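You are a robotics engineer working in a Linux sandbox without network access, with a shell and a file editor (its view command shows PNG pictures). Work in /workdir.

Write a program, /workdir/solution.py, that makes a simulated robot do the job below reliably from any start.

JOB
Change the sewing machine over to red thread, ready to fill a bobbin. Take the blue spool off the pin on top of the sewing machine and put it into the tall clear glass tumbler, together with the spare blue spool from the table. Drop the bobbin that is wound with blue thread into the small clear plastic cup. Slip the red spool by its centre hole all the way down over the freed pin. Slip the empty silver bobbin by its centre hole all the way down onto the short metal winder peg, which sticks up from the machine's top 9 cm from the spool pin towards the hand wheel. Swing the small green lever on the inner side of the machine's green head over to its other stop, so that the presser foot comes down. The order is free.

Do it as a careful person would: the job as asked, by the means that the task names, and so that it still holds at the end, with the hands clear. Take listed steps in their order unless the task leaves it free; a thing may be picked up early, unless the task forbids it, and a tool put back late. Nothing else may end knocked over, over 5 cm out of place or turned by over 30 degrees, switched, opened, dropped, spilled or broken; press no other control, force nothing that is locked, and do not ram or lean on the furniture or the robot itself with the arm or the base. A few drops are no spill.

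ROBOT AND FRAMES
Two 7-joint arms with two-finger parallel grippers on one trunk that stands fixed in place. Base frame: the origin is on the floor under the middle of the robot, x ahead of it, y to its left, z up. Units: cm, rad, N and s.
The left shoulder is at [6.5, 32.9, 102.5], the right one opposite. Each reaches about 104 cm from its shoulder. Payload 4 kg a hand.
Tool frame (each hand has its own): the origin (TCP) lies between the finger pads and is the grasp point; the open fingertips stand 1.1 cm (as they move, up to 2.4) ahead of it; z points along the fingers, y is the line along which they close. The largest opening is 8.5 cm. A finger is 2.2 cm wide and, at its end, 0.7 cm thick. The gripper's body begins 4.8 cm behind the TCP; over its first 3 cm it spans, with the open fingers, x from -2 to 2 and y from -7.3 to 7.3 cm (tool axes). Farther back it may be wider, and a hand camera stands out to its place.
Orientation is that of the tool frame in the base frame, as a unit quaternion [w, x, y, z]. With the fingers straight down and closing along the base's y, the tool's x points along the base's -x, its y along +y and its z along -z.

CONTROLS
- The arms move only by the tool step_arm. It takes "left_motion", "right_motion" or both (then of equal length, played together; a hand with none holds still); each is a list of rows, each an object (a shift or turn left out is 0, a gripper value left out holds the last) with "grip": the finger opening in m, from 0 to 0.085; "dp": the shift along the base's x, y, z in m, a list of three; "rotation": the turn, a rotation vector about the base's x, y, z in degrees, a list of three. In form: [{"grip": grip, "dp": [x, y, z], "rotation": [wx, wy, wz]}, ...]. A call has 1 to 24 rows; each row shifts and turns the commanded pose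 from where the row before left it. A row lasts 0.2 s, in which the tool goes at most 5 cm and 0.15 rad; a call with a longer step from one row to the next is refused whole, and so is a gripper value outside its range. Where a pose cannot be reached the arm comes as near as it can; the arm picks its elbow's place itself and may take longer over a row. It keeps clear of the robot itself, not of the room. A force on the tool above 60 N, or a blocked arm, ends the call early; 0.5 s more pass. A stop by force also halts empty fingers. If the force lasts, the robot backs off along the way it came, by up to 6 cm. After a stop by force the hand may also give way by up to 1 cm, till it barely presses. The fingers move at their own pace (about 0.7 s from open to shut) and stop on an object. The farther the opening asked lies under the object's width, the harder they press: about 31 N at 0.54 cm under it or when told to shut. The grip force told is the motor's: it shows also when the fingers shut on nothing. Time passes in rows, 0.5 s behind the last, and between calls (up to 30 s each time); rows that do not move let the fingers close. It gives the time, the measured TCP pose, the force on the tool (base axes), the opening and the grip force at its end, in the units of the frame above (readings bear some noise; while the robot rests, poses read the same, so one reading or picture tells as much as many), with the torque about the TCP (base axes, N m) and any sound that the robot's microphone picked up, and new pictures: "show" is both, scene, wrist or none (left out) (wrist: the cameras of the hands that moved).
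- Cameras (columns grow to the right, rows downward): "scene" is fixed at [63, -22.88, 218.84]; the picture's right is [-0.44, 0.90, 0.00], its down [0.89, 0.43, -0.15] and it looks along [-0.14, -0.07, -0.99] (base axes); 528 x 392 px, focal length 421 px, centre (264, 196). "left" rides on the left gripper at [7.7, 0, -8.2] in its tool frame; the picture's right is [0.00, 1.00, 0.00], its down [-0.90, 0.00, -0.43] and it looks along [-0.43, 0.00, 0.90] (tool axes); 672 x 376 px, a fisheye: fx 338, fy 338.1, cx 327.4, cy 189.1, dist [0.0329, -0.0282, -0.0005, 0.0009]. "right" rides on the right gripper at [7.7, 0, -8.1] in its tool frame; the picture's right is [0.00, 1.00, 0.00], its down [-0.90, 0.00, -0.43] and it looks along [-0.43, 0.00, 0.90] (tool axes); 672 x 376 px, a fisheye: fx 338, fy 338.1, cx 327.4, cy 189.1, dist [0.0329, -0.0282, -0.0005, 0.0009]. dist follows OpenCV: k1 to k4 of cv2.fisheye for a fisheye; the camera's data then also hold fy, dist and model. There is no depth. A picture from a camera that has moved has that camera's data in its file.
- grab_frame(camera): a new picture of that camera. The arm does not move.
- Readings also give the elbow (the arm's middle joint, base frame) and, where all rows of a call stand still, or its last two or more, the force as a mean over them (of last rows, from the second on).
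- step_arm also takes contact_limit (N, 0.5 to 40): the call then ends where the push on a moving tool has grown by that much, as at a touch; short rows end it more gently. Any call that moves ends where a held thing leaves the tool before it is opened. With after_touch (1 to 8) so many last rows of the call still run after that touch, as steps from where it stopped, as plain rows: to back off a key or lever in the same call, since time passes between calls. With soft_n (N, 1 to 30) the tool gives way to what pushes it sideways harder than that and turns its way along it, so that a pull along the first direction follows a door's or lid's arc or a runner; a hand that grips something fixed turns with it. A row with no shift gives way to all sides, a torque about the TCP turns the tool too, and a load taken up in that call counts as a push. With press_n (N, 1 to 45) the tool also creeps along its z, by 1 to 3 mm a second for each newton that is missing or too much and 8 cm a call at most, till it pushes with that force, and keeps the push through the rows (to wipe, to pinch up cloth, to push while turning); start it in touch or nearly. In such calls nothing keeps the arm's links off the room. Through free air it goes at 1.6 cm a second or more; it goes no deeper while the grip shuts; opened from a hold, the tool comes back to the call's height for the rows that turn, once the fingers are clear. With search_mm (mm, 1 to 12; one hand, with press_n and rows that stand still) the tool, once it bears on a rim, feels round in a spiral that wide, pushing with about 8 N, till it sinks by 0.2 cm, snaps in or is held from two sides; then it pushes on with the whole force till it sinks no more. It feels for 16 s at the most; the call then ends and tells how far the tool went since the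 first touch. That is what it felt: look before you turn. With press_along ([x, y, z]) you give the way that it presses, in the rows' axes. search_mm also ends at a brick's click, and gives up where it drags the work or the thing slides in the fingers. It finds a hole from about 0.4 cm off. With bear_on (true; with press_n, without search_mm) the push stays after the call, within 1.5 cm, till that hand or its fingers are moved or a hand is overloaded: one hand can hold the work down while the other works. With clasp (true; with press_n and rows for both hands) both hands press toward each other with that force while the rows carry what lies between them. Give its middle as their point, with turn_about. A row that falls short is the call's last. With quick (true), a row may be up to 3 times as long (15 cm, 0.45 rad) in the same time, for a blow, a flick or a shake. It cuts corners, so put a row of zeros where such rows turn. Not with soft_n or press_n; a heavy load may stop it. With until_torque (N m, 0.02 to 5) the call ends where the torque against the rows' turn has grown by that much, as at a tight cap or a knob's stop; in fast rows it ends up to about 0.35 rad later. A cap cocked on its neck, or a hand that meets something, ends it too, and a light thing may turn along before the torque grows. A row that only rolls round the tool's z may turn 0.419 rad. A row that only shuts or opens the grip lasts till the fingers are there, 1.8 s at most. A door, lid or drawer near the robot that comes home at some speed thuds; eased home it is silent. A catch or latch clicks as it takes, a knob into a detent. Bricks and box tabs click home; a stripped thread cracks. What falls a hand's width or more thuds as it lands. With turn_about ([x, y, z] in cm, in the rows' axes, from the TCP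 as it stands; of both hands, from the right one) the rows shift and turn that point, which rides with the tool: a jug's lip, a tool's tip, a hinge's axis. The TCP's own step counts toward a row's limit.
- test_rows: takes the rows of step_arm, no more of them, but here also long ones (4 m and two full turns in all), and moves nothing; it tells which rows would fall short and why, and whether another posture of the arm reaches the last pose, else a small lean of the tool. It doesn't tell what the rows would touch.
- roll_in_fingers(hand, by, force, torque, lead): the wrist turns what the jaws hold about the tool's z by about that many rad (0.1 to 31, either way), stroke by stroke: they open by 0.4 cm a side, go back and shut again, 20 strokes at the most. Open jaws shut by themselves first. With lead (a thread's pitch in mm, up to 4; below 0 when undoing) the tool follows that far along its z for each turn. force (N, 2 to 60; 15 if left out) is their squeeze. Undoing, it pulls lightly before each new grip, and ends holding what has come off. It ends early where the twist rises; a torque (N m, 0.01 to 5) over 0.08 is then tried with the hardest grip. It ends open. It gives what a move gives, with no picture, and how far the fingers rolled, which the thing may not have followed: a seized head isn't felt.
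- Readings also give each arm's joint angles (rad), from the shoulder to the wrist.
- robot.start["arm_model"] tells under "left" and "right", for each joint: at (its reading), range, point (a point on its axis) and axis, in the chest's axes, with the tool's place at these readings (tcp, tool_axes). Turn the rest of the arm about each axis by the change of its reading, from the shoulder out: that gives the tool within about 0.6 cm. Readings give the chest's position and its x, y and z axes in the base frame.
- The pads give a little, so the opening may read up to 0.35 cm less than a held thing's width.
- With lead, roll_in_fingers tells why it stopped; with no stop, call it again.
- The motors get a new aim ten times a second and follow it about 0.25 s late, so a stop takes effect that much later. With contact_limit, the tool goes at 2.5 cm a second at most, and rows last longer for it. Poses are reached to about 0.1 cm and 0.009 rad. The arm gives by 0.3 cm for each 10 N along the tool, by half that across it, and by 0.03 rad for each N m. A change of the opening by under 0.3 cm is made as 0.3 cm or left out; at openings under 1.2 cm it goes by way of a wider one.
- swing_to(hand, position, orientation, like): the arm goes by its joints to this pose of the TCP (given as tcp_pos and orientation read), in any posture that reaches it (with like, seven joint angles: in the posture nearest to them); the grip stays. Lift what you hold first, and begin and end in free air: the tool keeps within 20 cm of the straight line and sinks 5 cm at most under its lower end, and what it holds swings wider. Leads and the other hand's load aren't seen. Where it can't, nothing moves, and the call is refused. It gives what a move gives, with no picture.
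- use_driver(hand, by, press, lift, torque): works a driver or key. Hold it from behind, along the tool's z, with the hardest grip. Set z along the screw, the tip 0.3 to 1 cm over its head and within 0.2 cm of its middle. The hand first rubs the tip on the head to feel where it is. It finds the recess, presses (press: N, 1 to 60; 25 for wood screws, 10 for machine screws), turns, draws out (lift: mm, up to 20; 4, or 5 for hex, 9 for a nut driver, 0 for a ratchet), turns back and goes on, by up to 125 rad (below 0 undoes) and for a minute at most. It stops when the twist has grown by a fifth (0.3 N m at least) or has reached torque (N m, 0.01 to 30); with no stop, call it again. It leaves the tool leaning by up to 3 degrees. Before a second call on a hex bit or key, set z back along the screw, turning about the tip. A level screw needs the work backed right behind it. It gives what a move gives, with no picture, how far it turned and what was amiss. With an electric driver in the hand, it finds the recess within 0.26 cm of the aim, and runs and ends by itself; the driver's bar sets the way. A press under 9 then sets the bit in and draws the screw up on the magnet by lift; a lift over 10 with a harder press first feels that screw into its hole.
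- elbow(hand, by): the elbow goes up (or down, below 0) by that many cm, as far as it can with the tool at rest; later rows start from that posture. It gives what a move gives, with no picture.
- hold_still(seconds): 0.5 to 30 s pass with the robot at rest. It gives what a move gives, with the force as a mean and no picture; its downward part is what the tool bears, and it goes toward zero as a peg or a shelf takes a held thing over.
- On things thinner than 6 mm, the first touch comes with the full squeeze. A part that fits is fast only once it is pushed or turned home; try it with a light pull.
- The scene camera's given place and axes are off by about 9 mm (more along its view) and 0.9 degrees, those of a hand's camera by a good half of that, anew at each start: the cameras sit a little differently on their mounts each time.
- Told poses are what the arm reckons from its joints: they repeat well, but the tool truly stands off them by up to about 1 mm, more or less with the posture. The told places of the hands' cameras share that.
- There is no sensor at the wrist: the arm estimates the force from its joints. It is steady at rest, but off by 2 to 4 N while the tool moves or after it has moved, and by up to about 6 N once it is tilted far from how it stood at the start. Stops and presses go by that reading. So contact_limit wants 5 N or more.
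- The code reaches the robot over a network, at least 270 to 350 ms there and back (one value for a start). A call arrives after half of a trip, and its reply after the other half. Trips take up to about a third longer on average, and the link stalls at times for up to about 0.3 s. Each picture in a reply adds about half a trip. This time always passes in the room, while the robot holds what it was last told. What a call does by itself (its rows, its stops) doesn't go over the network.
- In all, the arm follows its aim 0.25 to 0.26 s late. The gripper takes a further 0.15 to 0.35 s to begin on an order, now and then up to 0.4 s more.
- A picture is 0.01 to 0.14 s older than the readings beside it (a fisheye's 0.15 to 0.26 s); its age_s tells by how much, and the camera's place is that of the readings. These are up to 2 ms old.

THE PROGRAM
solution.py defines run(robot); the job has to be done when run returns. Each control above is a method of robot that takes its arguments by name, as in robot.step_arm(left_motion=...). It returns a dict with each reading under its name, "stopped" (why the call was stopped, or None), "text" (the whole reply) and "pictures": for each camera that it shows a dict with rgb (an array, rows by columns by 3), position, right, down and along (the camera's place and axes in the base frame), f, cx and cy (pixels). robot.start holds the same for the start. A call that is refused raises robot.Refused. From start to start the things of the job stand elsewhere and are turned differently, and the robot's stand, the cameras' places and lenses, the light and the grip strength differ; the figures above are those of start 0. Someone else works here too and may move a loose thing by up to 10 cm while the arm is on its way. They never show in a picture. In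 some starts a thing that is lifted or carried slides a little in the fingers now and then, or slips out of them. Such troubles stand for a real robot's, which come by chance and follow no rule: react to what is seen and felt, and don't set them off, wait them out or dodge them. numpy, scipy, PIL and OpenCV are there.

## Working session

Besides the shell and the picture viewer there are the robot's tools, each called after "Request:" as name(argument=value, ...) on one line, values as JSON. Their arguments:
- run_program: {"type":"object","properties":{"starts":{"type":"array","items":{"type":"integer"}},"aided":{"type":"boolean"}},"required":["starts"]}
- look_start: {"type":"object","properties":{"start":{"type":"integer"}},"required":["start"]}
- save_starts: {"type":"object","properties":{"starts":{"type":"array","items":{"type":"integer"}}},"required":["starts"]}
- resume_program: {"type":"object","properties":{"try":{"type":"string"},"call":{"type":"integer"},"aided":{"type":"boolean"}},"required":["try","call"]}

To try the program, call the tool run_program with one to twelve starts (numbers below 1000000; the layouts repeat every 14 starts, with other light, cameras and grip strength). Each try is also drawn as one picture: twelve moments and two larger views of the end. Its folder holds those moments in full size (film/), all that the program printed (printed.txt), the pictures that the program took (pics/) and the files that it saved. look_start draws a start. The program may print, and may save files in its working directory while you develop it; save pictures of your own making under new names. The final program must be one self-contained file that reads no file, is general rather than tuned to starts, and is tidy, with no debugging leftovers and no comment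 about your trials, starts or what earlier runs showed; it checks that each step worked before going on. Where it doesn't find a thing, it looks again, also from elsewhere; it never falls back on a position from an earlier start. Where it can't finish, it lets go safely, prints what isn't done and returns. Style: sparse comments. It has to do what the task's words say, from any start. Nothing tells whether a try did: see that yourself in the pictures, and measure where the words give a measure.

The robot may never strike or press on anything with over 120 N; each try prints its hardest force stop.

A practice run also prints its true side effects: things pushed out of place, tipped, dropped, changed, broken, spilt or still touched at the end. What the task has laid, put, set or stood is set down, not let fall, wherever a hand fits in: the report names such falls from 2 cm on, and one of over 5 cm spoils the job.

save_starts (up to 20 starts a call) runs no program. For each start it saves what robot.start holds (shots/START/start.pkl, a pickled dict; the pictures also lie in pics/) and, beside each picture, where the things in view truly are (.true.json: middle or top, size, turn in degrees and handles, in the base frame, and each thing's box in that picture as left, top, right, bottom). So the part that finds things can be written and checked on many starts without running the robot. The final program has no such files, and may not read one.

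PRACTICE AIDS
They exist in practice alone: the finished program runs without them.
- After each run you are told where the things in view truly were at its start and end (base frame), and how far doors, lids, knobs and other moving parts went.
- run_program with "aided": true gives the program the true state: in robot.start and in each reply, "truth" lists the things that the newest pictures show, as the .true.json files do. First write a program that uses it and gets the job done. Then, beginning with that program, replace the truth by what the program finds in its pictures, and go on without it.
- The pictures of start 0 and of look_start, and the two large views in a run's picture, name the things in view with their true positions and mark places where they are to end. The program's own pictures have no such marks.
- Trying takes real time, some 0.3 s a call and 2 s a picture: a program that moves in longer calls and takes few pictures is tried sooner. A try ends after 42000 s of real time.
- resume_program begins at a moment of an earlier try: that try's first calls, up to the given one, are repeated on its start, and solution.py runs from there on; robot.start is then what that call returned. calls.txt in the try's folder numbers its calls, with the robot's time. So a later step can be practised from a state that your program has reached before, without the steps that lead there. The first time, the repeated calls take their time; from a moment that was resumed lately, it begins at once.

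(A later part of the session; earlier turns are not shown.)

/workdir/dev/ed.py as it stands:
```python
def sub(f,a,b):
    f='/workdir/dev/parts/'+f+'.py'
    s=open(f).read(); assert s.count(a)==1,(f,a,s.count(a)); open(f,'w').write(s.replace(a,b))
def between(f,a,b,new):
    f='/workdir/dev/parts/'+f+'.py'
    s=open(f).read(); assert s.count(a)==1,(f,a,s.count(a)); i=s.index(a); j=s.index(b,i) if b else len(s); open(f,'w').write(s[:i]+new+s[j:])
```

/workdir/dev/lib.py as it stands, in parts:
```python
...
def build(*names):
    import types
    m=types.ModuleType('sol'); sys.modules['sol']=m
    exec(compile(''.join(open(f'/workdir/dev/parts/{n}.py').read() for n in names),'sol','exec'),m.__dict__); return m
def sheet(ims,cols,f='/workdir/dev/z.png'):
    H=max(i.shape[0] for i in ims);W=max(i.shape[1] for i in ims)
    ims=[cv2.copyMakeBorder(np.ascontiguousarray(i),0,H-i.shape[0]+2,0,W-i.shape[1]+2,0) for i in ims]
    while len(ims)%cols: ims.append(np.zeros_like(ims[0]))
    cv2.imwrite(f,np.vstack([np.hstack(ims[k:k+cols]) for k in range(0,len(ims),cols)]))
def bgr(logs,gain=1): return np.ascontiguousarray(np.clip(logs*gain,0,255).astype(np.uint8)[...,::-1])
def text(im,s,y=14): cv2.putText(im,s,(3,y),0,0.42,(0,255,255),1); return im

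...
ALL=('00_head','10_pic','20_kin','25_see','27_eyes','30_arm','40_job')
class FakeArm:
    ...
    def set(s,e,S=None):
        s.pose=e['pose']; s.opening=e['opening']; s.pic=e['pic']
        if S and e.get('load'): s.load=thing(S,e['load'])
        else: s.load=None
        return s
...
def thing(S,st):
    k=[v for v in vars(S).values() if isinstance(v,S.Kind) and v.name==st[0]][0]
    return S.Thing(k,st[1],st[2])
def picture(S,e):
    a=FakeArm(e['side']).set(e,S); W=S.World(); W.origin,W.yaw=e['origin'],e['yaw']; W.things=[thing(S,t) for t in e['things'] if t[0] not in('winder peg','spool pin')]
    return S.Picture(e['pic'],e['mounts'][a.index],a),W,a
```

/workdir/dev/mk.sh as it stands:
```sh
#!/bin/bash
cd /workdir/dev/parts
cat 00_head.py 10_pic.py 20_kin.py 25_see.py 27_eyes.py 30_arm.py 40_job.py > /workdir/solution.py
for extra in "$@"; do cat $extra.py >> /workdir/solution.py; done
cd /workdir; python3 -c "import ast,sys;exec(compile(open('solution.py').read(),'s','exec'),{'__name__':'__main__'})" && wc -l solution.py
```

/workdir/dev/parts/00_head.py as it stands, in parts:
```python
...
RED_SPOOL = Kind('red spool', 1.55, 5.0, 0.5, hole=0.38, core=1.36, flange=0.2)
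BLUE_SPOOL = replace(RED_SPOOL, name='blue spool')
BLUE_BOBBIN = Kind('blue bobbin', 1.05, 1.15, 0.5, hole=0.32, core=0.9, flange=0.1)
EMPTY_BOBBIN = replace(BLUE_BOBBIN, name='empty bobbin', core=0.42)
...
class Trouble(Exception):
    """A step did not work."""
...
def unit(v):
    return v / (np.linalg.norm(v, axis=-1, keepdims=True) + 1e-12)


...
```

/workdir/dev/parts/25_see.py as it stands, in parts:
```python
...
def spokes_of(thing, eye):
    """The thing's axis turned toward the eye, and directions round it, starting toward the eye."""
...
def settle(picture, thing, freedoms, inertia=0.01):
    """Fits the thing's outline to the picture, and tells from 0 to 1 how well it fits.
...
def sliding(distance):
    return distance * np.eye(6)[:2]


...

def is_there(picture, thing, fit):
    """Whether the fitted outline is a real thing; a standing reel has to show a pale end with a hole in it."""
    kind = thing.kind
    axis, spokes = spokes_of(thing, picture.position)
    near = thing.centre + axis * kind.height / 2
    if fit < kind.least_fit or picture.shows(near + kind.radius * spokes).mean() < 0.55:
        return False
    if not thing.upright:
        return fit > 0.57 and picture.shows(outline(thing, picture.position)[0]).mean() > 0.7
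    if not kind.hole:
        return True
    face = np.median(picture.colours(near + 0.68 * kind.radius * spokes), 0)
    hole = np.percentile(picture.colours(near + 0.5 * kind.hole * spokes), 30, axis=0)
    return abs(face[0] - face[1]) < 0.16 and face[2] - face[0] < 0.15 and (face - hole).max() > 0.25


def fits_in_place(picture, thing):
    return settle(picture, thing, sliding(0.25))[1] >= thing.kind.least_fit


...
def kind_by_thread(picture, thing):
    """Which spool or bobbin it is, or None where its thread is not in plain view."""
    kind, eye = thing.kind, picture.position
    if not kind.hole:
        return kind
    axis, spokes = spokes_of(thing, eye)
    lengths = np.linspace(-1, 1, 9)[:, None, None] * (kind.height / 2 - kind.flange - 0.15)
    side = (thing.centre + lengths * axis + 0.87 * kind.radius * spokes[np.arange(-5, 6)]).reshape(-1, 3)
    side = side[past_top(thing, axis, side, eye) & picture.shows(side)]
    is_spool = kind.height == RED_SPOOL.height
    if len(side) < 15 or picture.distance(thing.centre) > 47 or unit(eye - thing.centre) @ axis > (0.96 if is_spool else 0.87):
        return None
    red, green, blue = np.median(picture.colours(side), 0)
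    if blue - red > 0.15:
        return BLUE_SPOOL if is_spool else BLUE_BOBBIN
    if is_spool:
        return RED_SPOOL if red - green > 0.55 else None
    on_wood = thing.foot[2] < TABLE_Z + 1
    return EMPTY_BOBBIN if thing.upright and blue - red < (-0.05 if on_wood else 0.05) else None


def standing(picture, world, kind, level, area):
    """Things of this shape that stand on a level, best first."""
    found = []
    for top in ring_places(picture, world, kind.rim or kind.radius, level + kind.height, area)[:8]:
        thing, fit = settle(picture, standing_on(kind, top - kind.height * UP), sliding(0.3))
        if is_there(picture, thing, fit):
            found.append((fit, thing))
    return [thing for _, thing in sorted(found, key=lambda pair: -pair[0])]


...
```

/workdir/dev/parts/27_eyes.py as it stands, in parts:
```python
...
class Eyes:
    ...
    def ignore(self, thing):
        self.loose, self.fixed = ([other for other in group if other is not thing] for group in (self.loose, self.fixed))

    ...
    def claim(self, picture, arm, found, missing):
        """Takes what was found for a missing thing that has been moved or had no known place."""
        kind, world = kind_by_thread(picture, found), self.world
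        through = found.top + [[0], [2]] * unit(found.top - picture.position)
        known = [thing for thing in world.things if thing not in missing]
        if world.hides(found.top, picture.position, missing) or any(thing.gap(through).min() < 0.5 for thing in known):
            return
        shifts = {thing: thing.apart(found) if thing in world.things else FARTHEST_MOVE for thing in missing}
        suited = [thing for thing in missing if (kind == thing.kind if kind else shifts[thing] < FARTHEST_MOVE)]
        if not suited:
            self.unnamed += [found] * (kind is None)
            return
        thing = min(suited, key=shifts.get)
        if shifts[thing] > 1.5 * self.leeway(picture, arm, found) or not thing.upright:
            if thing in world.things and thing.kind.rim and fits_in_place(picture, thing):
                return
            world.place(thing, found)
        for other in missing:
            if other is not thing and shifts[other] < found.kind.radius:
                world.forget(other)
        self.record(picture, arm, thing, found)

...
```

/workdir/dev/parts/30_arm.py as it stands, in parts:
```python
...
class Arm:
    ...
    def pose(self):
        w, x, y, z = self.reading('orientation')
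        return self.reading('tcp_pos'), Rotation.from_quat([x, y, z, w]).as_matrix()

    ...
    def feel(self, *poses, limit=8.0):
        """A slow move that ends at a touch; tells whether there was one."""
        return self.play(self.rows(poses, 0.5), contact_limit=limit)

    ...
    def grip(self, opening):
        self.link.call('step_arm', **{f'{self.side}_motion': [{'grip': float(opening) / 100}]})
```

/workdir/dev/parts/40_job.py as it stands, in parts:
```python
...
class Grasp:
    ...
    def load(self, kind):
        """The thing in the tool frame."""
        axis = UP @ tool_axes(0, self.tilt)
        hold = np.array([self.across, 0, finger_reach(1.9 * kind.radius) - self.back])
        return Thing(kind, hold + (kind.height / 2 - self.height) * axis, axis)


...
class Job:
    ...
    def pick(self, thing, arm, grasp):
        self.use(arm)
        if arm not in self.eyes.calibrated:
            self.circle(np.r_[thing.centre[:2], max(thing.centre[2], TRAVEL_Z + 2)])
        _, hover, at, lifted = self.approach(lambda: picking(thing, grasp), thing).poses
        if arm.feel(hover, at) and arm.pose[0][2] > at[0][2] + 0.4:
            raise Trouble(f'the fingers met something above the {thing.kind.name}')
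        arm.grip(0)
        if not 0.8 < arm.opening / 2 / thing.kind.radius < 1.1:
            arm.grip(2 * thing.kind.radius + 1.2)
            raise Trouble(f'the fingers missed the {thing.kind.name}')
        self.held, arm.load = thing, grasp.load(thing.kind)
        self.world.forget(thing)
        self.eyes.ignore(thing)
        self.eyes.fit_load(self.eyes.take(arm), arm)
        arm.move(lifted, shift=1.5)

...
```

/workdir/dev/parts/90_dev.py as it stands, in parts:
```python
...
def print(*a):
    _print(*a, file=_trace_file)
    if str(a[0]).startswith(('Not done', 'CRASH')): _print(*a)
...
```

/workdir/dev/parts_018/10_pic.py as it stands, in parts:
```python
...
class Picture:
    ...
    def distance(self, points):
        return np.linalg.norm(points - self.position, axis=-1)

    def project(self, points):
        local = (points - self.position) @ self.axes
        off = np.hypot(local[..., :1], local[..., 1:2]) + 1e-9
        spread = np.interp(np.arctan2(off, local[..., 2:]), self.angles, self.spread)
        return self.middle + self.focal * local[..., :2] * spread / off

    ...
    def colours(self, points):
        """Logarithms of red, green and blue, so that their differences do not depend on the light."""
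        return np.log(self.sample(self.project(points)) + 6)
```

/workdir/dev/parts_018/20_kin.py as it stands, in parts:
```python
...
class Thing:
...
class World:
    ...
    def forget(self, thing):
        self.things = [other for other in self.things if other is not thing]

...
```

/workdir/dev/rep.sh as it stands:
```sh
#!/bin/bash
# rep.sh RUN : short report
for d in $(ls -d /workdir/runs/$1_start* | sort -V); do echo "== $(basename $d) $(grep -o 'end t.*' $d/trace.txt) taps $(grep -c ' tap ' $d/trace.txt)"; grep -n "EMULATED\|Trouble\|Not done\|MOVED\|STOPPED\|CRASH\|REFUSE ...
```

```bash
cd /workdir/dev; cat d9.py; cat lib.py; cat b1.py; cat ../start0/pics/000_left.json | head -30
```

```text
from lib import *
S=build(*ALL); rows=[]
for f in sorted(glob.glob('/workdir/runs/01[678]_start*/log.pkl')+glob.glob('/workdir/runs/021_start*/log.pkl')):
    L=pickle.load(open(f,'rb'))['log']; ref=None
    for k,e in enumerate(L):
        if not e['truth'] or e['side']=='scene' or k<6: continue
        e['pic']['rgb']=cv2.imdecode(e['pic']['png'],1)
        P,W,a=picture(S,e)
        for t in e['truth']:
            c=np.array(t.get('centre',[0,0,0]))
            if t['name']=='bobbin' and abs(c[2]-80.6)<0.1 and P.distance(c)<48:
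                x=W.to_machine(c)[0]
                if 17<x<24: continue
                known=[u for u in W.things if 'bobbin' in u.kind.name and np.linalg.norm(u.centre-c)<0.6]
                if not known or '021_start24' in f and 44<k<75: continue
                th,fit=S.settle(P,S.Thing(S.BLUE_BOBBIN,c),S.sliding(0.4))
                if not S.is_there(P,th,fit) or W.hides(th.top,P.position,known): continue
                kind,eye=th.kind,P.position
                axis,spokes=S.spokes_of(th,eye)
                lengths = np.linspace(-1, 1, 9)[:, None, None] * (kind.height / 2 - kind.flange - 0.15)
                side = (th.centre + lengths * axis + 0.87 * kind.radius * spokes[np.arange(-5, 6)]).reshape(-1, 3)
                side = side[S.past_top(th, axis, side, eye) & P.shows(side)]
                if len(side)<15: continue
                col=P.colours(side); r,g,b=np.median(col,0)
                face=np.median(P.colours(th.top+0.68*1.05*spokes),0)
                rows.append((known[0].kind.name=='blue bobbin',np.degrees(np.arccos(S.unit(eye-th.centre)[2])),P.distance(c),b-r,np.percentile(col[:,2]-col[:,0],80),face[2]-face[0],len(side)))
    del L
R=np.array(rows); pickle.dump(R,open('rows.pkl','wb'))
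for lo,hi in((20,30),(30,34),(34,38),(38,45),(45,55),(55,80)):
  for d0,d1 in((0,35),(35,48)):
    s=f'{lo}-{hi} d{d1}'
    for blue in(1,0):
        m=(R[:,0]==blue)&(R[:,1]>=lo)&(R[:,1]<hi)&(R[:,2]>=d0)&(R[:,2]<d1)
        if m.any(): s+=f"  {'B' if blue else 'E'} n{m.sum()} med {np.percentile(R[m,3],[0,50,100])} rel {np.percentile(R[m,3]-R[m,5],[0,50,100])}"
    print(s)
import numpy as np, pickle, glob, sys, cv2, time
np.set_printoptions(precision=2, suppress=True, linewidth=170)
def build(*names):
    import types
    m=types.ModuleType('sol'); sys.modules['sol']=m
    exec(compile(''.join(open(f'/workdir/dev/parts/{n}.py').read() for n in names),'sol','exec'),m.__dict__); return m
def sheet(ims,cols,f='/workdir/dev/z.png'):
    H=max(i.shape[0] for i in ims);W=max(i.shape[1] for i in ims)
    ims=[cv2.copyMakeBorder(np.ascontiguousarray(i),0,H-i.shape[0]+2,0,W-i.shape[1]+2,0) for i in ims]
    while len(ims)%cols: ims.append(np.zeros_like(ims[0]))
    cv2.imwrite(f,np.vstack([np.hstack(ims[k:k+cols]) for k in range(0,len(ims),cols)]))
def bgr(logs,gain=1): return np.ascontiguousarray(np.clip(logs*gain,0,255).astype(np.uint8)[...,::-1])
def text(im,s,y=14): cv2.putText(im,s,(3,y),0,0.42,(0,255,255),1); return im

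def runlog(f):
    d=pickle.load(open(f,'rb'))
    if isinstance(d,list): d=dict(log=d,origin=np.array([27,-87,0.]),yaw=0.)
    for e in d['log']:
        if 'png' in e['pic']: e['pic']['rgb']=cv2.imdecode(e['pic']['png'],1)
    return d

ALL=('00_head','10_pic','20_kin','25_see','27_eyes','30_arm','40_job')
class FakeArm:
    def __init__(s,side): s.side=side; s.index=int(side=='right'); s.load=None
    def set(s,e,S=None):
        s.pose=e['pose']; s.opening=e['opening']; s.pic=e['pic']
        if S and e.get('load'): s.load=thing(S,e['load'])
        else: s.load=None
        return s
    def frame(s,c): return s.pic
def thing(S,st):
    k=[v for v in vars(S).values() if isinstance(v,S.Kind) and v.name==st[0]][0]
    return S.Thing(k,st[1],st[2])
def picture(S,e):
    a=FakeArm(e['side']).set(e,S); W=S.World(); W.origin,W.yaw=e['origin'],e['yaw']; W.things=[thing(S,t) for t in e['things'] if t[0] not in('winder peg','spool pin')]
    return S.Picture(e['pic'],e['mounts'][a.index],a),W,a
from lib import *
d=runlog(sys.argv[1]); L=d['log']
print(len(L),[ (k,e['tag']) for k,e in enumerate(L)])
idx=[int(a) for a in sys.argv[2:]]
sheet([text(bgr(L[k]['pic']['rgb']),f"{k} {L[k]['tag']}") for k in idx],3)
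{"position": [29.54, 33.67, 121.09], "right": [0.0017, 1.0, 0.0007], "down": [0.9029, -0.0018, 0.4299], "along": [0.4299, -0.0001, -0.9029], "f": 338.0, "cx": 327.4, "cy": 189.1, "fy": 338.1, "dist": [0.0329, -0.0282, -0.0005, 0.0009], "model": "fisheye", "age_s": 0.213}
```

```bash
cd /workdir/dev; cp -r parts parts_021; cat > e1.py <<'EOF'
from ed import *
between('25_see','    red, green, blue = np.median(picture.colours(side), 0)\n    if blue - red > 0.15:','def standing(','''    red, green, blue = np.median(picture.colours(side), 0)
    if is_spool:
        return BLUE_SPOOL if blue - red > 0.15 else RED_SPOOL if red - green > 0.55 else None
    if not thing.upright:
        return BLUE_BOBBIN if blue - red > 0.15 else None
    face = end_colour(picture, thing)
    bluer = blue - red - (face[2] - face[0])
    return BLUE_BOBBIN if bluer > 0.27 else EMPTY_BOBBIN if bluer < 0.1 else None


''')
sub('25_see','''def is_there(picture, thing, fit):''','''def end_colour(picture, thing):
    axis, spokes = spokes_of(thing, picture.position)
    return np.median(picture.colours(thing.centre + axis * thing.kind.height / 2 + 0.68 * thing.kind.radius * spokes), 0)


def is_there(picture, thing, fit):''')
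sub('25_see','''    face = np.median(picture.colours(near + 0.68 * kind.radius * spokes), 0)
''','''    face = end_colour(picture, thing)
''')
EOF
python3 e1.py
cat > d10.py <<'EOF'
from lib import *
S=build(*ALL); rows=[]; tiles=[]
for f in sorted(glob.glob('/workdir/runs/019_start*/log.pkl')+glob.glob('/workdir/runs/020_start*/log.pkl')):
    L=pickle.load(open(f,'rb'))['log']
    for k,e in enumerate(L):
        if not e['truth'] or e['side']=='scene' or k<6: continue
        e['pic']['rgb']=cv2.imdecode(e['pic']['png'],1)
        P,W,a=picture(S,e)
        for t in e['truth']:
            c=np.array(t.get('centre',[0,0,0]))
            if t['name']=='bobbin' and c[2]>85 and t['tilt']<5 and P.distance(c)<48 and not (a.load and a.load.kind.radius<1.2):
                th,fit=S.settle(P,S.Thing(S.BLUE_BOBBIN,c),S.sliding(0.4))
                if not S.is_there(P,th,fit): continue
                kind=S.kind_by_thread(P,th)
                u,v=P.project(c).astype(int)
                im=cv2.copyMakeBorder(bgr(P.rgb),40,40,40,40,0)[v+10:v+70,u+10:u+70]
                tiles.append(text(cv2.resize(im,None,fx=2,fy=2),f"{kind and kind.name[:5]} {np.degrees(np.arccos(S.unit(P.position-th.centre)[2])):.0f}"))
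    del L
print(len(tiles)); sheet(tiles[:96],12)
EOF
python3 d10.py
```

```text
0Traceback (most recent call last):
  File "/workdir/dev/d10.py", line 19, in <module>
    print(len(tiles)); sheet(tiles[:96],12)
                       ~~~~~^^^^^^^^^^^^^^^
  File "/workdir/dev/lib.py", line 8, in sheet
    H=max(i.shape[0] for i in ims);W=max(i.shape[1] for i in ims)
ValueError: max() iterable argument is empty
```

View /workdir/dev/z.png

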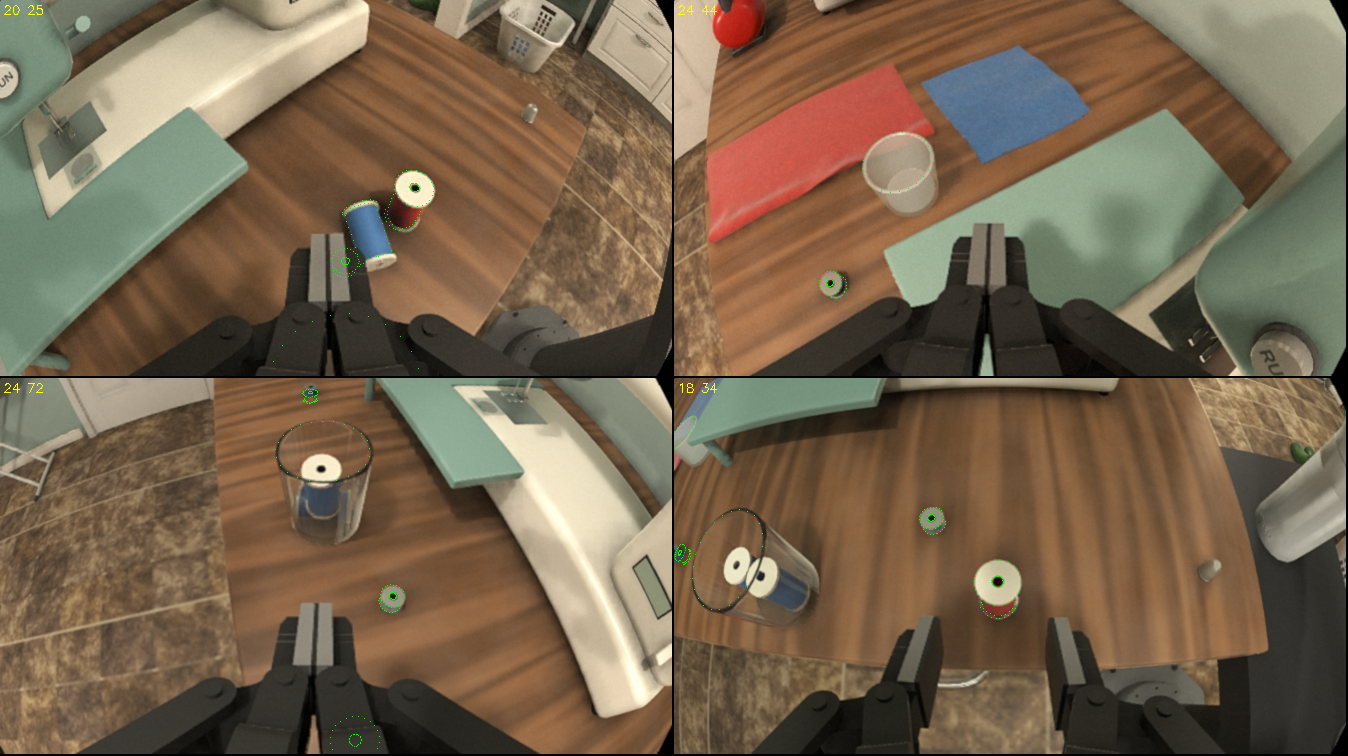

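```bash
cd /workdir/dev; cat parts/t_lie.py; python3 - <<'EOF'
from lib import *
for f in sorted(glob.glob('/workdir/runs/019_start*/log.pkl')+glob.glob('/workdir/runs/020_start*/log.pkl')):
    L=pickle.load(open(f,'rb'))['log']
    s=set()
    for k,e in enumerate(L):
        for t in e['truth'] or []:
            if t['name']=='bobbin': s.add((tuple(np.round(t['centre'])),t.get('tilt')))
    print(f,len(L),s)
EOF
```

```text
def _lay(job, thing, spot):
    big = thing.kind.radius > 1.2
    g = Grasp(rad(-15), 0, 1.4, 3.0) if big else Grasp(rad(-35), 0.5, 0.5, 0.85)
    load = g.load(thing.kind)
    def ways(load):
        ats = [carrying(load, spot + 1.62 * UP, az, rad(-90)) for az in AZIMUTHS]
        rng = np.random.default_rng(int(abs(spot[0]) * 100))
        return Ways([Option([raised(at, 11), raised(at, 3), at], 6 * rng.random()) for at in ats], 2 * thing.kind.radius + 1)
    job.fetch(thing, [g], ways)
    arm = job.arm
    o = arm.reach(ways(arm.load))
    arm.move(*o.poses[1:], shift=2)
    job.let_go(2 * thing.kind.radius + 1)
    arm.move(o.poses[0], shift=2)
    job.world.place(thing, standing_on(thing.kind, spot))
    return spot

def _work(self):
    self.attempt(self.survey)
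    w = self.world; rng = np.random.default_rng(int(abs(w.origin[0]) * 1000))
    spots = []; special = 9
    for k, thing in enumerate((self.wound, self.empty)):
        spot = self.free_spots(self.arm)[0]
        if k == special: spot = w.to_base([16, 15, 87])
        if k == 9: spot = w.to_base([8, 2, 109])
        self.attempt(lambda: spots.append(_lay(self, thing, spot)))
    del LOG[:]
    self.eyes.loose = []
    for spot in spots * 6 + [w.to_base([x, 27, 82]) for x in (-15, 18, 36)]:
        with suppress(Trouble):
            self.view(spot + np.r_[rng.normal(size=2) * 4, 2], rng.uniform(22, 34), rng.uniform(12, 40), rng.uniform(0, 6.28) if rng.random() < 0.4 else None)
    self.attempt(lambda: self.use(None))
    return []
Job.work = _work
/workdir/runs/019_start14/log.pkl 22 {((np.float64(47.0), np.float64(-29.0), np.float64(81.0)), 0), ((np.float64(67.0), np.float64(-34.0), np.float64(88.0)), 180)}
/workdir/runs/019_start17/log.pkl 18 set()
/workdir/runs/019_start20/log.pkl 21 set()
/workdir/runs/019_start23/log.pkl 21 set()
/workdir/runs/020_start14/log.pkl 3 {((np.float64(58.0), np.float64(-21.0), np.float64(81.0)), 0), ((np.float64(57.0), np.float64(-23.0), np.float64(81.0)), 90)}
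/workdir/runs/020_start16/log.pkl 15 set()
/workdir/runs/020_start22/log.pkl 15 {((np.float64(-2.0), np.float64(-69.0), np.float64(81.0)), 180), ((np.float64(48.0), np.float64(-56.0), np.float64(81.0)), 180)}
```

```bash
cd /workdir/dev; sed -i "s/c\[2\]>85 and t\['tilt'\]<5 and/t['tilt']%180<5 and/; s/ or k<6: continue/: continue/" d10.py; python3 d10.py
```

```text
36
```

View /workdir/dev/z.png

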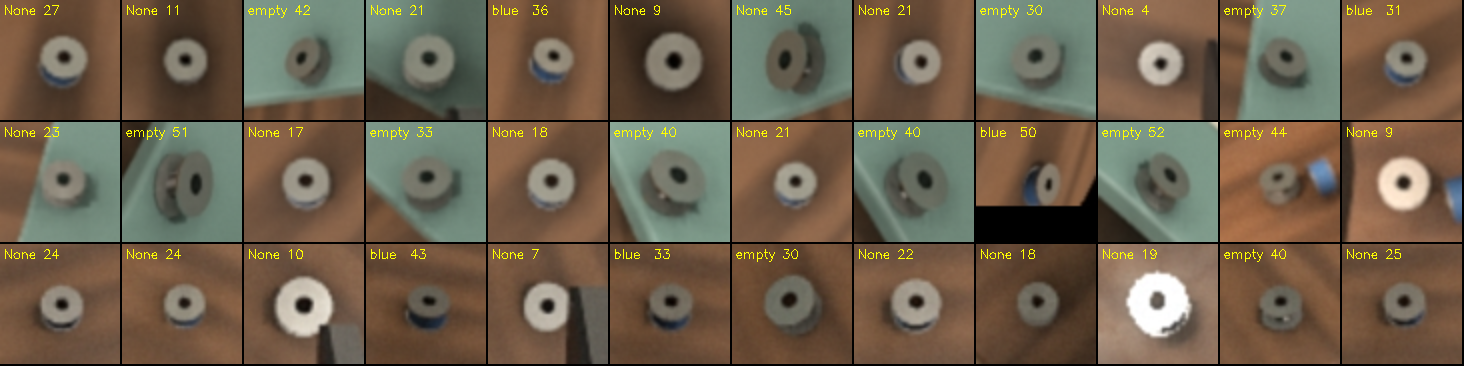

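```bash
cd /workdir/dev; cat > e2.py <<'EOF'
from ed import *
sub('27_eyes',"if thing in world.things and thing.kind.rim and fits_in_place(picture, thing):","if thing in world.things and fits_in_place(picture, thing):")
sub('40_job',"""        if arm.feel(hover, at) and arm.pose[0][2] > at[0][2] + 0.4:
            raise Trouble(f'the fingers met something above the {thing.kind.name}')
""","""        self.world.forget(thing)
        if arm.feel(hover, at) and arm.pose[0][2] > at[0][2] + 0.4:
            raise Trouble(f'the fingers met something above the {thing.kind.name}')
""")
sub('40_job',"""        self.held, arm.load = thing, grasp.load(thing.kind)
        self.world.forget(thing)
""","""        self.held, arm.load = thing, grasp.load(thing.kind)
""")
EOF
python3 e2.py; grep -n "eyes.fixed" parts/40_job.py
```

```text
256:        eyes.fixed, eyes.loose = [self.used, self.peg], [self.tumbler, self.cup, self.spare, self.red, self.wound, self.empty]
509:        eyes.fixed.append(seat)
525:            if reel not in eyes.fixed:
537:        self.eyes.fixed.append(reel)
```

```bash
cd /workdir/dev; cat > e3.py <<'EOF'
from ed import *
between('40_job',"""        self.world.forget(thing)
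        if arm.feel(hover, at)""","        self.eyes.ignore(thing)\n        self.eyes.fit_load","""        if not arm.feel(hover, at) or arm.pose[0][2] < at[0][2] + 0.4:
            arm.grip(0)
        if not 0.8 < arm.opening / 2 / thing.kind.radius < 1.1:
            arm.grip(2 * thing.kind.radius + 1.2)
            if thing in self.eyes.loose:
                self.world.forget(thing)
            raise Trouble(f'the fingers missed the {thing.kind.name}')
        self.held, arm.load = thing, grasp.load(thing.kind)
        self.world.forget(thing)
""")
EOF
python3 e3.py; ./mk.sh 90_dev; sed -n '/def pick(/,/def release/p' parts/40_job.py
```

```text
1847 solution.py
    def pick(self, thing, arm, grasp):
        self.use(arm)
        if arm not in self.eyes.calibrated:
            self.circle(np.r_[thing.centre[:2], max(thing.centre[2], TRAVEL_Z + 2)])
        _, hover, at, lifted = self.approach(lambda: picking(thing, grasp), thing).poses
        if not arm.feel(hover, at) or arm.pose[0][2] < at[0][2] + 0.4:
            arm.grip(0)
        if not 0.8 < arm.opening / 2 / thing.kind.radius < 1.1:
            arm.grip(2 * thing.kind.radius + 1.2)
            if thing in self.eyes.loose:
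                self.world.forget(thing)
            raise Trouble(f'the fingers missed the {thing.kind.name}')
        self.held, arm.load = thing, grasp.load(thing.kind)
        self.world.forget(thing)
        self.eyes.ignore(thing)
        self.eyes.fit_load(self.eyes.take(arm), arm)
        arm.move(lifted, shift=1.5)

    def release(self):
```

Request:
run_program(starts=[28], aided=true)

```text
start 28: the program ran to its end; ended at 342 s after 180 calls; force stops 0; side effects: none; picture: runs/022_start28/film.png
truly, at the start (base frame, cm): thread spool middle [52.0, -52.0, 111.5], turned 90.0 degrees; tumbler middle [88.9, -18.0, 84.6], turned 84.0 degrees; thread spool middle [78.2, -22.9, 82.5], turned -9.0 degrees; bobbin middle [85.1, -26.9, 80.6], turned -78.0 degrees; dosing cup middle [93.6, -37.4, 82.6], turned -104.0 degrees; thread spool middle [46.3, -19.3, 82.5], turned 103.0 degrees; spool pin top [52.0, -52.0, 109.1], turned 180.0 degrees; bobbin middle [57.9, -20.8, 80.6], turned 95.0 degrees; bobbin winder top [43.5, -50.0, 109.4], turned 180.0 degrees; presser foot lever middle [64.7, -44.1, 97.7], turned to 50.0 degrees (shut 0.0, open 50.0); sewing machine hand wheel middle [34.6, -50.0, 102.5], turned to -0.0 degrees (shut 0.0, open 360.0); bobbin winder spindle middle [43.5, -50.0, 109.7], turned to 0.0 degrees (shut 0.0, open 360.0); sewing machine cord middle [33.2, -71.4, 84.1]; bobbin winder slider middle [46.8, -47.1, 109.8], slid to 0.0 (shut 0.0, open 2.0); sewing machine speed dial middle [42.5, -41.9, 99.0], turned to 55.0 degrees (shut 0.0, open 110.0); sewing machine power switch middle [39.5, -41.9, 90.5], turned to -0.0 degrees (shut 0.0, open 50.0)
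truly, at the end (base frame, cm): thread spool middle [87.4, -17.9, 83.7], turned 167.0 degrees; tumbler middle [88.9, -18.0, 84.6], turned 84.0 degrees; thread spool middle [77.6, -32.0, 82.5], turned -19.0 degrees; bobbin middle [93.9, -37.2, 81.3], turned -2.0 degrees; dosing cup middle [93.6, -37.4, 82.6], turned -104.0 degrees; thread spool middle [52.0, -52.0, 111.5], turned 102.0 degrees; spool pin top [52.0, -52.0, 109.1], turned -180.0 degrees; bobbin middle [43.5, -50.0, 110.0], turned 90.0 degrees; bobbin winder top [43.5, -50.0, 109.4], turned -166.0 degrees; presser foot lever middle [64.7, -44.2, 96.0], turned to -0.0 degrees (shut 0.0, open 50.0); sewing machine plug middle [30.0, -78.7, 100.0], turned -180.0 degrees; sewing machine hand wheel middle [34.6, -50.0, 102.5], turned to 0.0 degrees (shut 0.0, open 360.0); bobbin winder spindle middle [43.5, -50.0, 109.7], turned to 13.8 degrees (shut 0.0, open 360.0); sewing machine cord middle [33.2, -71.4, 84.1]; bobbin winder slider middle [46.8, -47.1, 109.8], slid to 0.0 (shut 0.0, open 2.0); sewing machine speed dial middle [42.5, -41.9, 99.0], turned to 55.0 degrees (shut 0.0, open 110.0)
truly, parts that move: presser foot lever turns from 0 (shut) to 50 (open) degrees: 50 at the start, -0 to 50 on the way, -0 at the end; sewing machine hand wheel turns from 0 (shut) to 360 (open) degrees: -0 at the start, -0 to -0 on the way, 0 at the end; bobbin winder spindle turns from 0 (shut) to 360 (open) degrees: 0 at the start, 0 to 13.9 on the way, 13.8 at the end; bobbin winder slider slides from 0 (shut) to 20 (open) mm: 0 at the start, 0 to 0 on the way, 0 at the end; sewing machine speed dial turns from 0 (shut) to 110 (open) degrees: 55 at the start, 55 to 55 on the way, 55 at the end; sewing machine power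 switch turns from 0 (shut) to 50 (open) degrees: -0 at the start, -0 to -0 on the way, -0 at the end; needle drawer slides from 0 (shut) to 336 (open) mm: 0 at the start, 0 to 0 on the way, 0 at the end; sewing machine run button slides from 0 (shut) to 3 (open) mm: -0 at the start, -0 to -0 on the way, -0 at the end
Not done: spare blue spool into the tumbler
```

```bash
cd /workdir/dev; ./rep.sh 022 30; grep -v "tap \|push\|reach\|creep" ../runs/022_start28/trace.txt | cut -c1-220 | head -150
```

```text
== 022_start28 end t 342.1 taps 8
26:   MOVED blue spool [-0.24 -5.28  0.  ]
29:   MOVED blue spool [-0.37 -3.83 -0.  ]
30:Trouble: no clear way leads there
34:shift_aside blue spool   t 56.4
43:Trouble: no grasp suits the blue spool
163:shift_aside blue spool   t 291.7
172:Trouble: no grasp suits the blue spool
176:shift_aside blue spool   t 303.0
185:Trouble: no grasp suits the blue spool
189:shift_aside blue spool   t 313.7
198:Trouble: no grasp suits the blue spool
202:shift_aside blue spool   t 324.6
211:Trouble: no grasp suits the blue spool
214:Not done: spare blue spool into the tumbler
survey t 0.0
  [2] t6 <module>.run.survey r cpu0.5: blue_spool[0.58 0.56] winder_peg[0.88 0.52] yaw 44.7
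  [3] t9 survey.circle.view r cpu0.5: blue_spool[0.3 0.2] winder_peg[0.52 0.11] yaw 44.7
  [4] t14 survey.circle.view r cpu0.6: blue_spool[ 0.01 -0.11] winder_peg[ 0.19 -0.23] yaw 44.7
  [5] t19 survey.circle.view r cpu0.6: blue_spool[-0.14  0.  ] winder_peg[ 0.05 -0.07] yaw 44.7
  [6] t25 survey.circle.view r cpu0.6: blue_spool[-0.15  0.01] winder_peg[ 0.01 -0.07] yaw 44.7
  [7] t29 survey.search.view r cpu0.7: tumbler[-0.13 -0.03] blue_spool[ 0.08 -0.01] blue_bobbin[ 0.07 -0.04] yaw 0.3
  [8] t32 survey.search.view r cpu0.7: empty_bobbin[ 0.09 -0.07] yaw 0.3
  [9] t35 survey.search.view r cpu0.7: blue_spool[ 0.1 -0. ] empty_bobbin[ 0.07 -0.05] tumbler[-0.13  0.01] red_spool[ 0.05 -0.05] yaw 0.3
  [10] t39 survey.search.view r cpu0.6: tumbler[ 0.07 -0.03] blue_spool[ 0.12 -0.09] blue_bobbin[ 0.17 -0.1 ] cup[ 0.28 -0.16] yaw 45.0
stow blue spool t 38.6
    choose ([('r', 36), ('r', 43), ('r', 52)], ('right', 36)) cpu0.3
pick blue spool right tilt36 t 38.6
  [11] t46 fetch.pick.approach r cpu0.6: tumbler[-0.08 -0.03] blue_spool[-0.01 -0.02] blue_bobbin[-0.   -0.04] yaw 44.9
  [12] t48 fetch.pick.approach r cpu0.6: tumbler[-0.05 -0.03] blue_bobbin[ 0.04 -0.02] blue_spool[0.06 1.49] yaw 44.8
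   MOVED blue spool [-0.24 -5.28  0.  ]
  [13] t53 fetch.pick.approach r cpu0.6: tumbler[-0.06 -0.04] blue_bobbin[ 0.02 -0.01] blue_spool[-0.01 -0.04] yaw 44.9
   MOVED blue spool [-0.37 -3.83 -0.  ]
Trouble: no clear way leads there
recover t 55.4
stow blue spool t 56.4
    choose ([('r', 36), ('r', 43), ('r', 52)], None) cpu0.3
shift_aside blue spool   t 56.4
    choose ([('r', 45), ('r', 25), ('r', 35), ('r', 15), ('r', 5), ('r', 51), ('r', 58), ('l', 45), ('l', 25), ('l', 35), ('l', 15), ('l', 58), ('l', 51)], None) cpu1.1
    choose ([('r', 45), ('r', 25), ('r', 35), ('r', 15), ('r', 5), ('r', 58), ('r', 51), ('l', 45), ('l', 35), ('l', 58), ('l', 51)], None) cpu0.9
    choose ([('r', 45), ('r', 25), ('r', 35), ('r', 15), ('r', 5), ('r', 58), ('r', 51), ('l', 45), ('l', 25), ('l', 35), ('l', 15), ('l', 58), ('l', 51)], None) cpu1.1
    choose ([('r', 45), ('r', 25), ('r', 35), ('r', 15), ('r', 58), ('r', 51), ('r', 5), ('l', 45), ('l', 58), ('l', 35), ('l', 51)], None) cpu0.8
    choose ([('r', 25), ('r', 45), ('r', 35), ('r', 15), ('r', 5), ('r', 51), ('r', 58), ('l', 25), ('l', 45), ('l', 35), ('l', 15), ('l', 58), ('l', 51)], None) cpu1.1
    choose ([('r', 45), ('r', 25), ('r', 35), ('r', 15), ('r', 5), ('r', 58), ('r', 51), ('l', 45), ('l', 35), ('l', 25), ('l', 58), ('l', 51)], None) cpu1.0
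    choose ([('r', 45), ('r', 25), ('r', 35), ('r', 15), ('r', 5), ('r', 58), ('r', 51), ('l', 45), ('l', 35), ('l', 25), ('l', 58), ('l', 51)], None) cpu1.0
    choose ([('r', 45), ('r', 25), ('r', 35), ('r', 15), ('r', 5), ('r', 58), ('r', 51), ('l', 25), ('l', 45), ('l', 15), ('l', 35), ('l', 5), ('l', 58), ('l', 51)], None) cpu1.2
Trouble: no grasp suits the blue spool
recover t 56.4
stow blue spool t 67.0
    choose ([('r', 36), ('r', 43), ('r', 52)], ('right', 36)) cpu0.3
pick blue spool right tilt36 t 67.0
  [14] t72 fetch.pick.approach r cpu0.5: blue_spool[-0.04 -0.01] winder_peg[-0.05 -0.01] yaw 44.9
  [15] t74 fetch.pick.approach r cpu0.4: blue_spool[-0.01 -0.01] yaw 44.9
    feel False left [ 0.02  0.07 -0.05] cpu0.0
    load[16] [-1.73  0.    3.57] pitch 36.0 change [0.1  0.   0.07] 0.0 op 3.0 err [ 0.05 -0.05  0.08] tilt 1 believed 0
    load[17] [-1.75 -0.08  3.55] pitch 36.0 change [-0.02 -0.08 -0.01] -0.0 op 2.95 err [0.07 0.02 0.07] tilt 8 believed 8
  [17] t89 stow.lower_spool.approach r cpu0.5: tumbler[-0.02 -0.  ] cup[ 0.01 -0.12] blue_bobbin[-0.01 -0.06] yaw 44.9
    count_spools (0, None) cpu0.1
    load[18] [-1.75  0.03  3.56] pitch 36.0 change [0.   0.11 0.  ] -0.0 op 2.95 err [ 0.09 -0.02  0.1 ] tilt 8 believed 8
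  [18] t91 stow.lower_spool.approach r cpu0.6: cup[-0.01 -0.15] yaw 44.9
    feel False left [-0.02  0.03  0.04] cpu0.0
    load[19] [-1.72  0.07  3.57] pitch 36.0 change [0.03 0.04 0.02] 0.0 op 2.95 err [ 0.11 -0.02  0.01] tilt 8 believed 8
  [19] t95 stow.lower_spool.check_unmoved r cpu0.5: tumbler[ 0.   -0.03] cup[ 0.03 -0.17] yaw 44.9
    let_go (array([ 87.28, -18.05,  83.28]), 3.27) cpu0.0
  [20] t113 <module>.run.stow r cpu0.4: tumbler[ 0.   -0.06] cup[ 0.01 -0.15] blue_bobbin[-0.  -0.1] yaw 44.9
    count_spools (1, array([-1.48,  0.02, -0.  ])) cpu0.0
mount_spool t 112.6
    choose ([('r', 45), ('r', 30)], ('right', 45)) cpu0.3
pick red spool right tilt45 t 112.6
  [21] t119 fetch.pick.approach r cpu0.3: blue_spool[ 0.05 -0.1 ] red_spool[ 0.02 -0.02] blue_bobbin[ 0.04 -0.07] empty_bobbin[ 0.07 -0.04] yaw 0.1
  [22] t121 fetch.pick.approach r cpu0.7: red_spool[ 0.02 -0.03] empty_bobbin[ 0.1  -0.04] yaw 0.1
    feel False left [ 0.01 -0.02  0.04] cpu0.0
    load[23] [-0.83  0.01  1.84] pitch 45.0 change [0.02 0.01 0.02] 0.0 op 2.95 err [ 0.04 -0.07 -0.02] tilt 0 believed 0
    load[24] [-0.81  0.05  1.87] pitch 45.0 change [0.02 0.05 0.02] 0.0 op 2.92 err [-0.02 -0.06 -0.  ] tilt 0 believed 0
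  [24] t133 mount_spool.thread.approach r cpu0.6: winder_peg[-0.07 -0.05] spool_pin[-0.02 -0.06] yaw 0.1
    load[25] [-0.84  0.04  1.83] pitch 45.0 change [-0.03 -0.01 -0.03] 0.0 op 2.92 err [ 0.03 -0.03 -0.05] tilt 0 believed 0
  [25] t135 mount_spool.thread.approach r cpu0.5:  yaw 0.1
find_hole [  0.17   0.63 117.89]  t 137.2
    load[26] [-0.83  0.01  1.84] pitch 45.0 change [ 0.01 -0.03  0.01] 0.0 op 2.92 err [-0.02 -0.11 -0.01] tilt 0 believed 0
    let_go (array([ 51.98, -52.12, 109.  ]), 3.6) cpu0.0
  [27] t176 thread.verify.view r cpu0.5: winder_peg[-0.06 -0.04] yaw 0.1
    is_seated True cpu0.0
    verify True cpu0.6
mount_bobbin t 176.1
    choose ([('r', 45)], ('right', 45)) cpu0.2
pick empty bobbin right tilt45 t 176.1
  [28] t182 fetch.pick.approach r cpu0.2: tumbler[-0.04 -0.05] blue_spool[ 0.   -0.04] blue_bobbin[ 0.01 -0.03] empty_bobbin[ 0.03 -0.01] yaw 0.3
  [29] t184 fetch.pick.approach r cpu0.5: blue_bobbin[ 0.04 -0.03] empty_bobbin[ 0.02 -0.01] yaw 0.3
    feel False left [ 0.05  0.03 -0.02] cpu0.0
    load[30] [-0.91  0.03  2.01] pitch 45.0 change [-0.12  0.03 -0.12] 0.0 op 1.8 err [ 0.03 -0.08 -0.05] tilt 1 believed 0
    load[31] [-0.97 -0.01  1.95] pitch 45.0 change [-0.06 -0.04 -0.06] 0.0 op 1.8 err [-0.04 -0.02 -0.07] tilt 1 believed 0
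  [31] t196 mount_bobbin.thread.approach r cpu0.6: winder_peg[-0.01 -0.02] yaw 0.3
    load[32] [-0.95  0.03  1.97] pitch 45.0 change [0.02 0.05 0.02] -0.0 op 1.8 err [ 0.01 -0.06 -0.09] tilt 1 believed 0
  [32] t199 mount_bobbin.thread.approach r cpu0.5:  yaw 0.3
find_hole [ -8.31   2.73 113.89]  t 200.8
    load[33] [-0.91  0.02  2.01] pitch 45.0 change [ 0.04 -0.01  0.04] 0.0 op 1.8 err [-0.01 -0.04 -0.1 ] tilt 1 believed 1
    let_go (array([ 43.55, -50.  , 109.38]), 2.6) cpu0.0
  [34] t242 thread.verify.view r cpu0.5:  yaw 0.3
    is_seated True cpu0.0
    verify True cpu0.6
drop_bobbin t 242.4
    choose ([('r', 45), ('r', 35), ('r', 50), ('r', 54), ('r', 58)], ('right', 45)) cpu0.6
pick blue bobbin right tilt45 t 242.4
  [35] t248 fetch.pick.approach r cpu0.2: tumbler[-0.05 -0.05] cup[ 0.   -0.06] blue_bobbin[ 0.02 -0.04] yaw 0.3
  [36] t251 fetch.pick.approach r cpu0.4: cup[ 0.01 -0.06] blue_bobbin[ 0.   -0.05] yaw 0.3
    feel False left [ 0.02 -0.02 -0.02] cpu0.0
    load[37] [-0.77  0.    2.15] pitch 45.0 change [0.02 0.   0.02] 0.0 op 1.8 err [ 0.04 -0.1  -0.07] tilt 1 believed 0
    load[38] [-0.78 -0.    2.15] pitch 45.0 change [-0. -0. -0.] 0.0 op 1.8 err [-0.03 -0.07 -0.08] tilt 0 believed 0
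  [38] t261 run.drop_bobbin.approach r cpu0.4: cup[-0.03  0.01] yaw 0.3
    load[39] [-0.8   0.11  2.13] pitch 45.0 change [-0.02  0.11 -0.02] 0.0 op 1.8 err [-0.   -0.12  0.04] tilt 0 believed 0
  [39] t263 run.drop_bobbin.approach r cpu0.6:  yaw 0.3
    feel False left [-0.01 -0.03 -0.01] cpu0.0
    load[40] [-0.8   0.01  2.13] pitch 45.0 change [-0.  -0.1 -0. ] 0.0 op 1.8 err [-0.01 -0.03 -0.02] tilt 0 believed 0
  [40] t267 run.drop_bobbin.check_unmoved r cpu0.6:  yaw 0.3
    let_go (array([ 93.6 , -37.34,  84.74]), 2.52) cpu0.0
  [41] t274 drop_bobbin.verify.view r cpu0.4: cup[-0.01 -0.03] yaw 0.3
    verify True cpu0.5
lower_foot t 274.1
    feel False left [-0.01  0.04  0.04] cpu0.0
stow blue spool t 291.7
    choose ([('r', 35), ('r', 44)], None) cpu0.3
shift_aside blue spool   t 291.7
    choose ([('r', 45), ('r', 25), ('r', 35), ('r', 15), ('r', 5), ('r', 58), ('r', 51), ('l', 45), ('l', 25), ('l', 35), ('l', 15), ('l', 58), ('l', 51)], None) cpu1.1
    choose ([('r', 45), ('r', 25), ('r', 35), ('r', 15), ('r', 5), ('r', 58), ('r', 51), ('l', 45), ('l', 25), ('l', 35), ('l', 58), ('l', 51)], None) cpu1.0
    choose ([('r', 45), ('r', 25), ('r', 35), ('r', 15), ('r', 5), ('r', 58), ('r', 51), ('l', 45), ('l', 25), ('l', 35), ('l', 15), ('l', 58), ('l', 51)], None) cpu1.1
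    choose ([('r', 45), ('r', 25), ('r', 35), ('r', 15), ('r', 5), ('r', 58), ('r', 51), ('l', 45), ('l', 25), ('l', 35), ('l', 15), ('l', 5), ('l', 51), ('l', 58)], None) cpu1.2
    choose ([('r', 45), ('r', 25), ('r', 35), ('r', 15), ('r', 5), ('r', 58), ('r', 51), ('l', 45), ('l', 25), ('l', 35), ('l', 15), ('l', 58), ('l', 51)], None) cpu1.0
    choose ([('r', 45), ('r', 25), ('r', 35), ('r', 15), ('r', 58), ('r', 5), ('r', 51), ('l', 45), ('l', 35), ('l', 58), ('l', 51)], None) cpu0.9
    choose ([('r', 45), ('r', 25), ('r', 35), ('r', 15), ('r', 5), ('r', 58), ('r', 51), ('l', 25), ('l', 45), ('l', 35), ('l', 15), ('l', 5), ('l', 58), ('l', 51)], None) cpu1.1
    choose ([('r', 45), ('r', 25), ('r', 35), ('r', 15), ('r', 5), ('r', 58), ('r', 51), ('l', 25), ('l', 45), ('l', 15), ('l', 5), ('l', 35), ('l', 58), ('l', 51)], None) cpu1.2
Trouble: no grasp suits the blue spool
recover t 291.7
stow blue spool t 303.0
    choose ([('r', 35), ('r', 44)], None) cpu0.3
shift_aside blue spool   t 303.0
    choose ([('r', 45), ('r', 25), ('r', 35), ('r', 15), ('r', 5), ('r', 58), ('r', 51), ('l', 45), ('l', 25), ('l', 35), ('l', 15), ('l', 58), ('l', 51)], None) cpu1.1
    choose ([('r', 45), ('r', 25), ('r', 35), ('r', 15), ('r', 5), ('r', 58), ('r', 51), ('l', 45), ('l', 25), ('l', 35), ('l', 58), ('l', 51)], None) cpu0.9
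    choose ([('r', 45), ('r', 25), ('r', 35), ('r', 15), ('r', 5), ('r', 58), ('r', 51), ('l', 45), ('l', 25), ('l', 35), ('l', 15), ('l', 58), ('l', 51)], None) cpu1.0
    choose ([('r', 45), ('r', 25), ('r', 35), ('r', 15), ('r', 5), ('r', 58), ('r', 51), ('l', 45), ('l', 25), ('l', 35), ('l', 15), ('l', 5), ('l', 51), ('l', 58)], None) cpu1.1
    choose ([('r', 45), ('r', 25), ('r', 35), ('r', 15), ('r', 5), ('r', 58), ('r', 51), ('l', 45), ('l', 25), ('l', 35), ('l', 15), ('l', 58), ('l', 51)], None) cpu1.0
    choose ([('r', 45), ('r', 25), ('r', 35), ('r', 15), ('r', 58), ('r', 5), ('r', 51), ('l', 45), ('l', 35), ('l', 58), ('l', 51)], None) cpu0.9
    choose ([('r', 45), ('r', 25), ('r', 35), ('r', 15), ('r', 5), ('r', 58), ('r', 51), ('l', 25), ('l', 45), ('l', 35), ('l', 15), ('l', 5), ('l', 58), ('l', 51)], None) cpu1.1
    choose ([('r', 45), ('r', 25), ('r', 35), ('r', 15), ('r', 5), ('r', 58), ('r', 51), ('l', 25), ('l', 45), ('l', 15), ('l', 5), ('l', 35), ('l', 58), ('l', 51)], None) cpu1.2
Trouble: no grasp suits the blue spool
recover t 303.0
stow blue spool t 313.7
    choose ([('r', 35), ('r', 44)], None) cpu0.3
shift_aside blue spool   t 313.7
    choose ([('r', 45), ('r', 25), ('r', 35), ('r', 15), ('r', 5), ('r', 58), ('r', 51), ('l', 45), ('l', 25), ('l', 35), ('l', 15), ('l', 58), ('l', 51)], None) cpu1.1
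    choose ([('r', 45), ('r', 25), ('r', 35), ('r', 15), ('r', 5), ('r', 58), ('r', 51), ('l', 45), ('l', 25), ('l', 35), ('l', 58), ('l', 51)], None) cpu1.0
    choose ([('r', 45), ('r', 25), ('r', 35), ('r', 15), ('r', 5), ('r', 58), ('r', 51), ('l', 45), ('l', 25), ('l', 35), ('l', 15), ('l', 58), ('l', 51)], None) cpu1.1
    choose ([('r', 45), ('r', 25), ('r', 35), ('r', 15), ('r', 5), ('r', 58), ('r', 51), ('l', 45), ('l', 25), ('l', 35), ('l', 15), ('l', 5), ('l', 51), ('l', 58)], None) cpu1.2
    choose ([('r', 45), ('r', 25), ('r', 35), ('r', 15), ('r', 5), ('r', 58), ('r', 51), ('l', 45), ('l', 25), ('l', 35), ('l', 15), ('l', 58), ('l', 51)], None) cpu1.0
    choose ([('r', 45), ('r', 25), ('r', 35), ('r', 15), ('r', 58), ('r', 5), ('r', 51), ('l', 45), ('l', 35), ('l', 58), ('l', 51)], None) cpu0.9
    choose ([('r', 45), ('r', 25), ('r', 35), ('r', 15), ('r', 5), ('r', 58), ('r', 51), ('l', 25), ('l', 45), ('l', 35), ('l', 15), ('l', 5), ('l', 58), ('l', 51)], None) cpu1.1
    choose ([('r', 45), ('r', 25), ('r', 35), ('r', 15), ('r', 5), ('r', 58), ('r', 51), ('l', 25), ('l', 45), ('l', 15), ('l', 5), ('l', 35), ('l', 58), ('l', 51)], None) cpu1.2
Trouble: no grasp suits the blue spool
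recover t 313.7
stow blue spool t 324.6
    choose ([('r', 35), ('r', 44)], None) cpu0.3
shift_aside blue spool   t 324.6
    choose ([('r', 45), ('r', 25), ('r', 35), ('r', 15), ('r', 5), ('r', 58), ('r', 51), ('l', 45), ('l', 25), ('l', 35), ('l', 15), ('l', 58), ('l', 51)], None) cpu1.1
    choose ([('r', 45), ('r', 25), ('r', 35), ('r', 15), ('r', 5), ('r', 58), ('r', 51), ('l', 45), ('l', 25), ('l', 35), ('l', 58), ('l', 51)], None) cpu1.0
    choose ([('r', 45), ('r', 25), ('r', 35), ('r', 15), ('r', 5), ('r', 58), ('r', 51), ('l', 45), ('l', 25), ('l', 35), ('l', 15), ('l', 58), ('l', 51)], None) cpu1.1
    choose ([('r', 45), ('r', 25), ('r', 35), ('r', 15), ('r', 5), ('r', 58), ('r', 51), ('l', 45), ('l', 25), ('l', 35), ('l', 15), ('l', 5), ('l', 51), ('l', 58)], None) cpu1.2
```

```bash
cd /workdir/dev; python3 b1.py ../runs/022_start28/log.pkl 11 12 13 21 28 41 | cut -c1-100
```

```text
43 [(0, '<module>.run.survey'), (1, '<module>.run.survey'), (2, '<module>.run.survey'), (3, 'survey.
```

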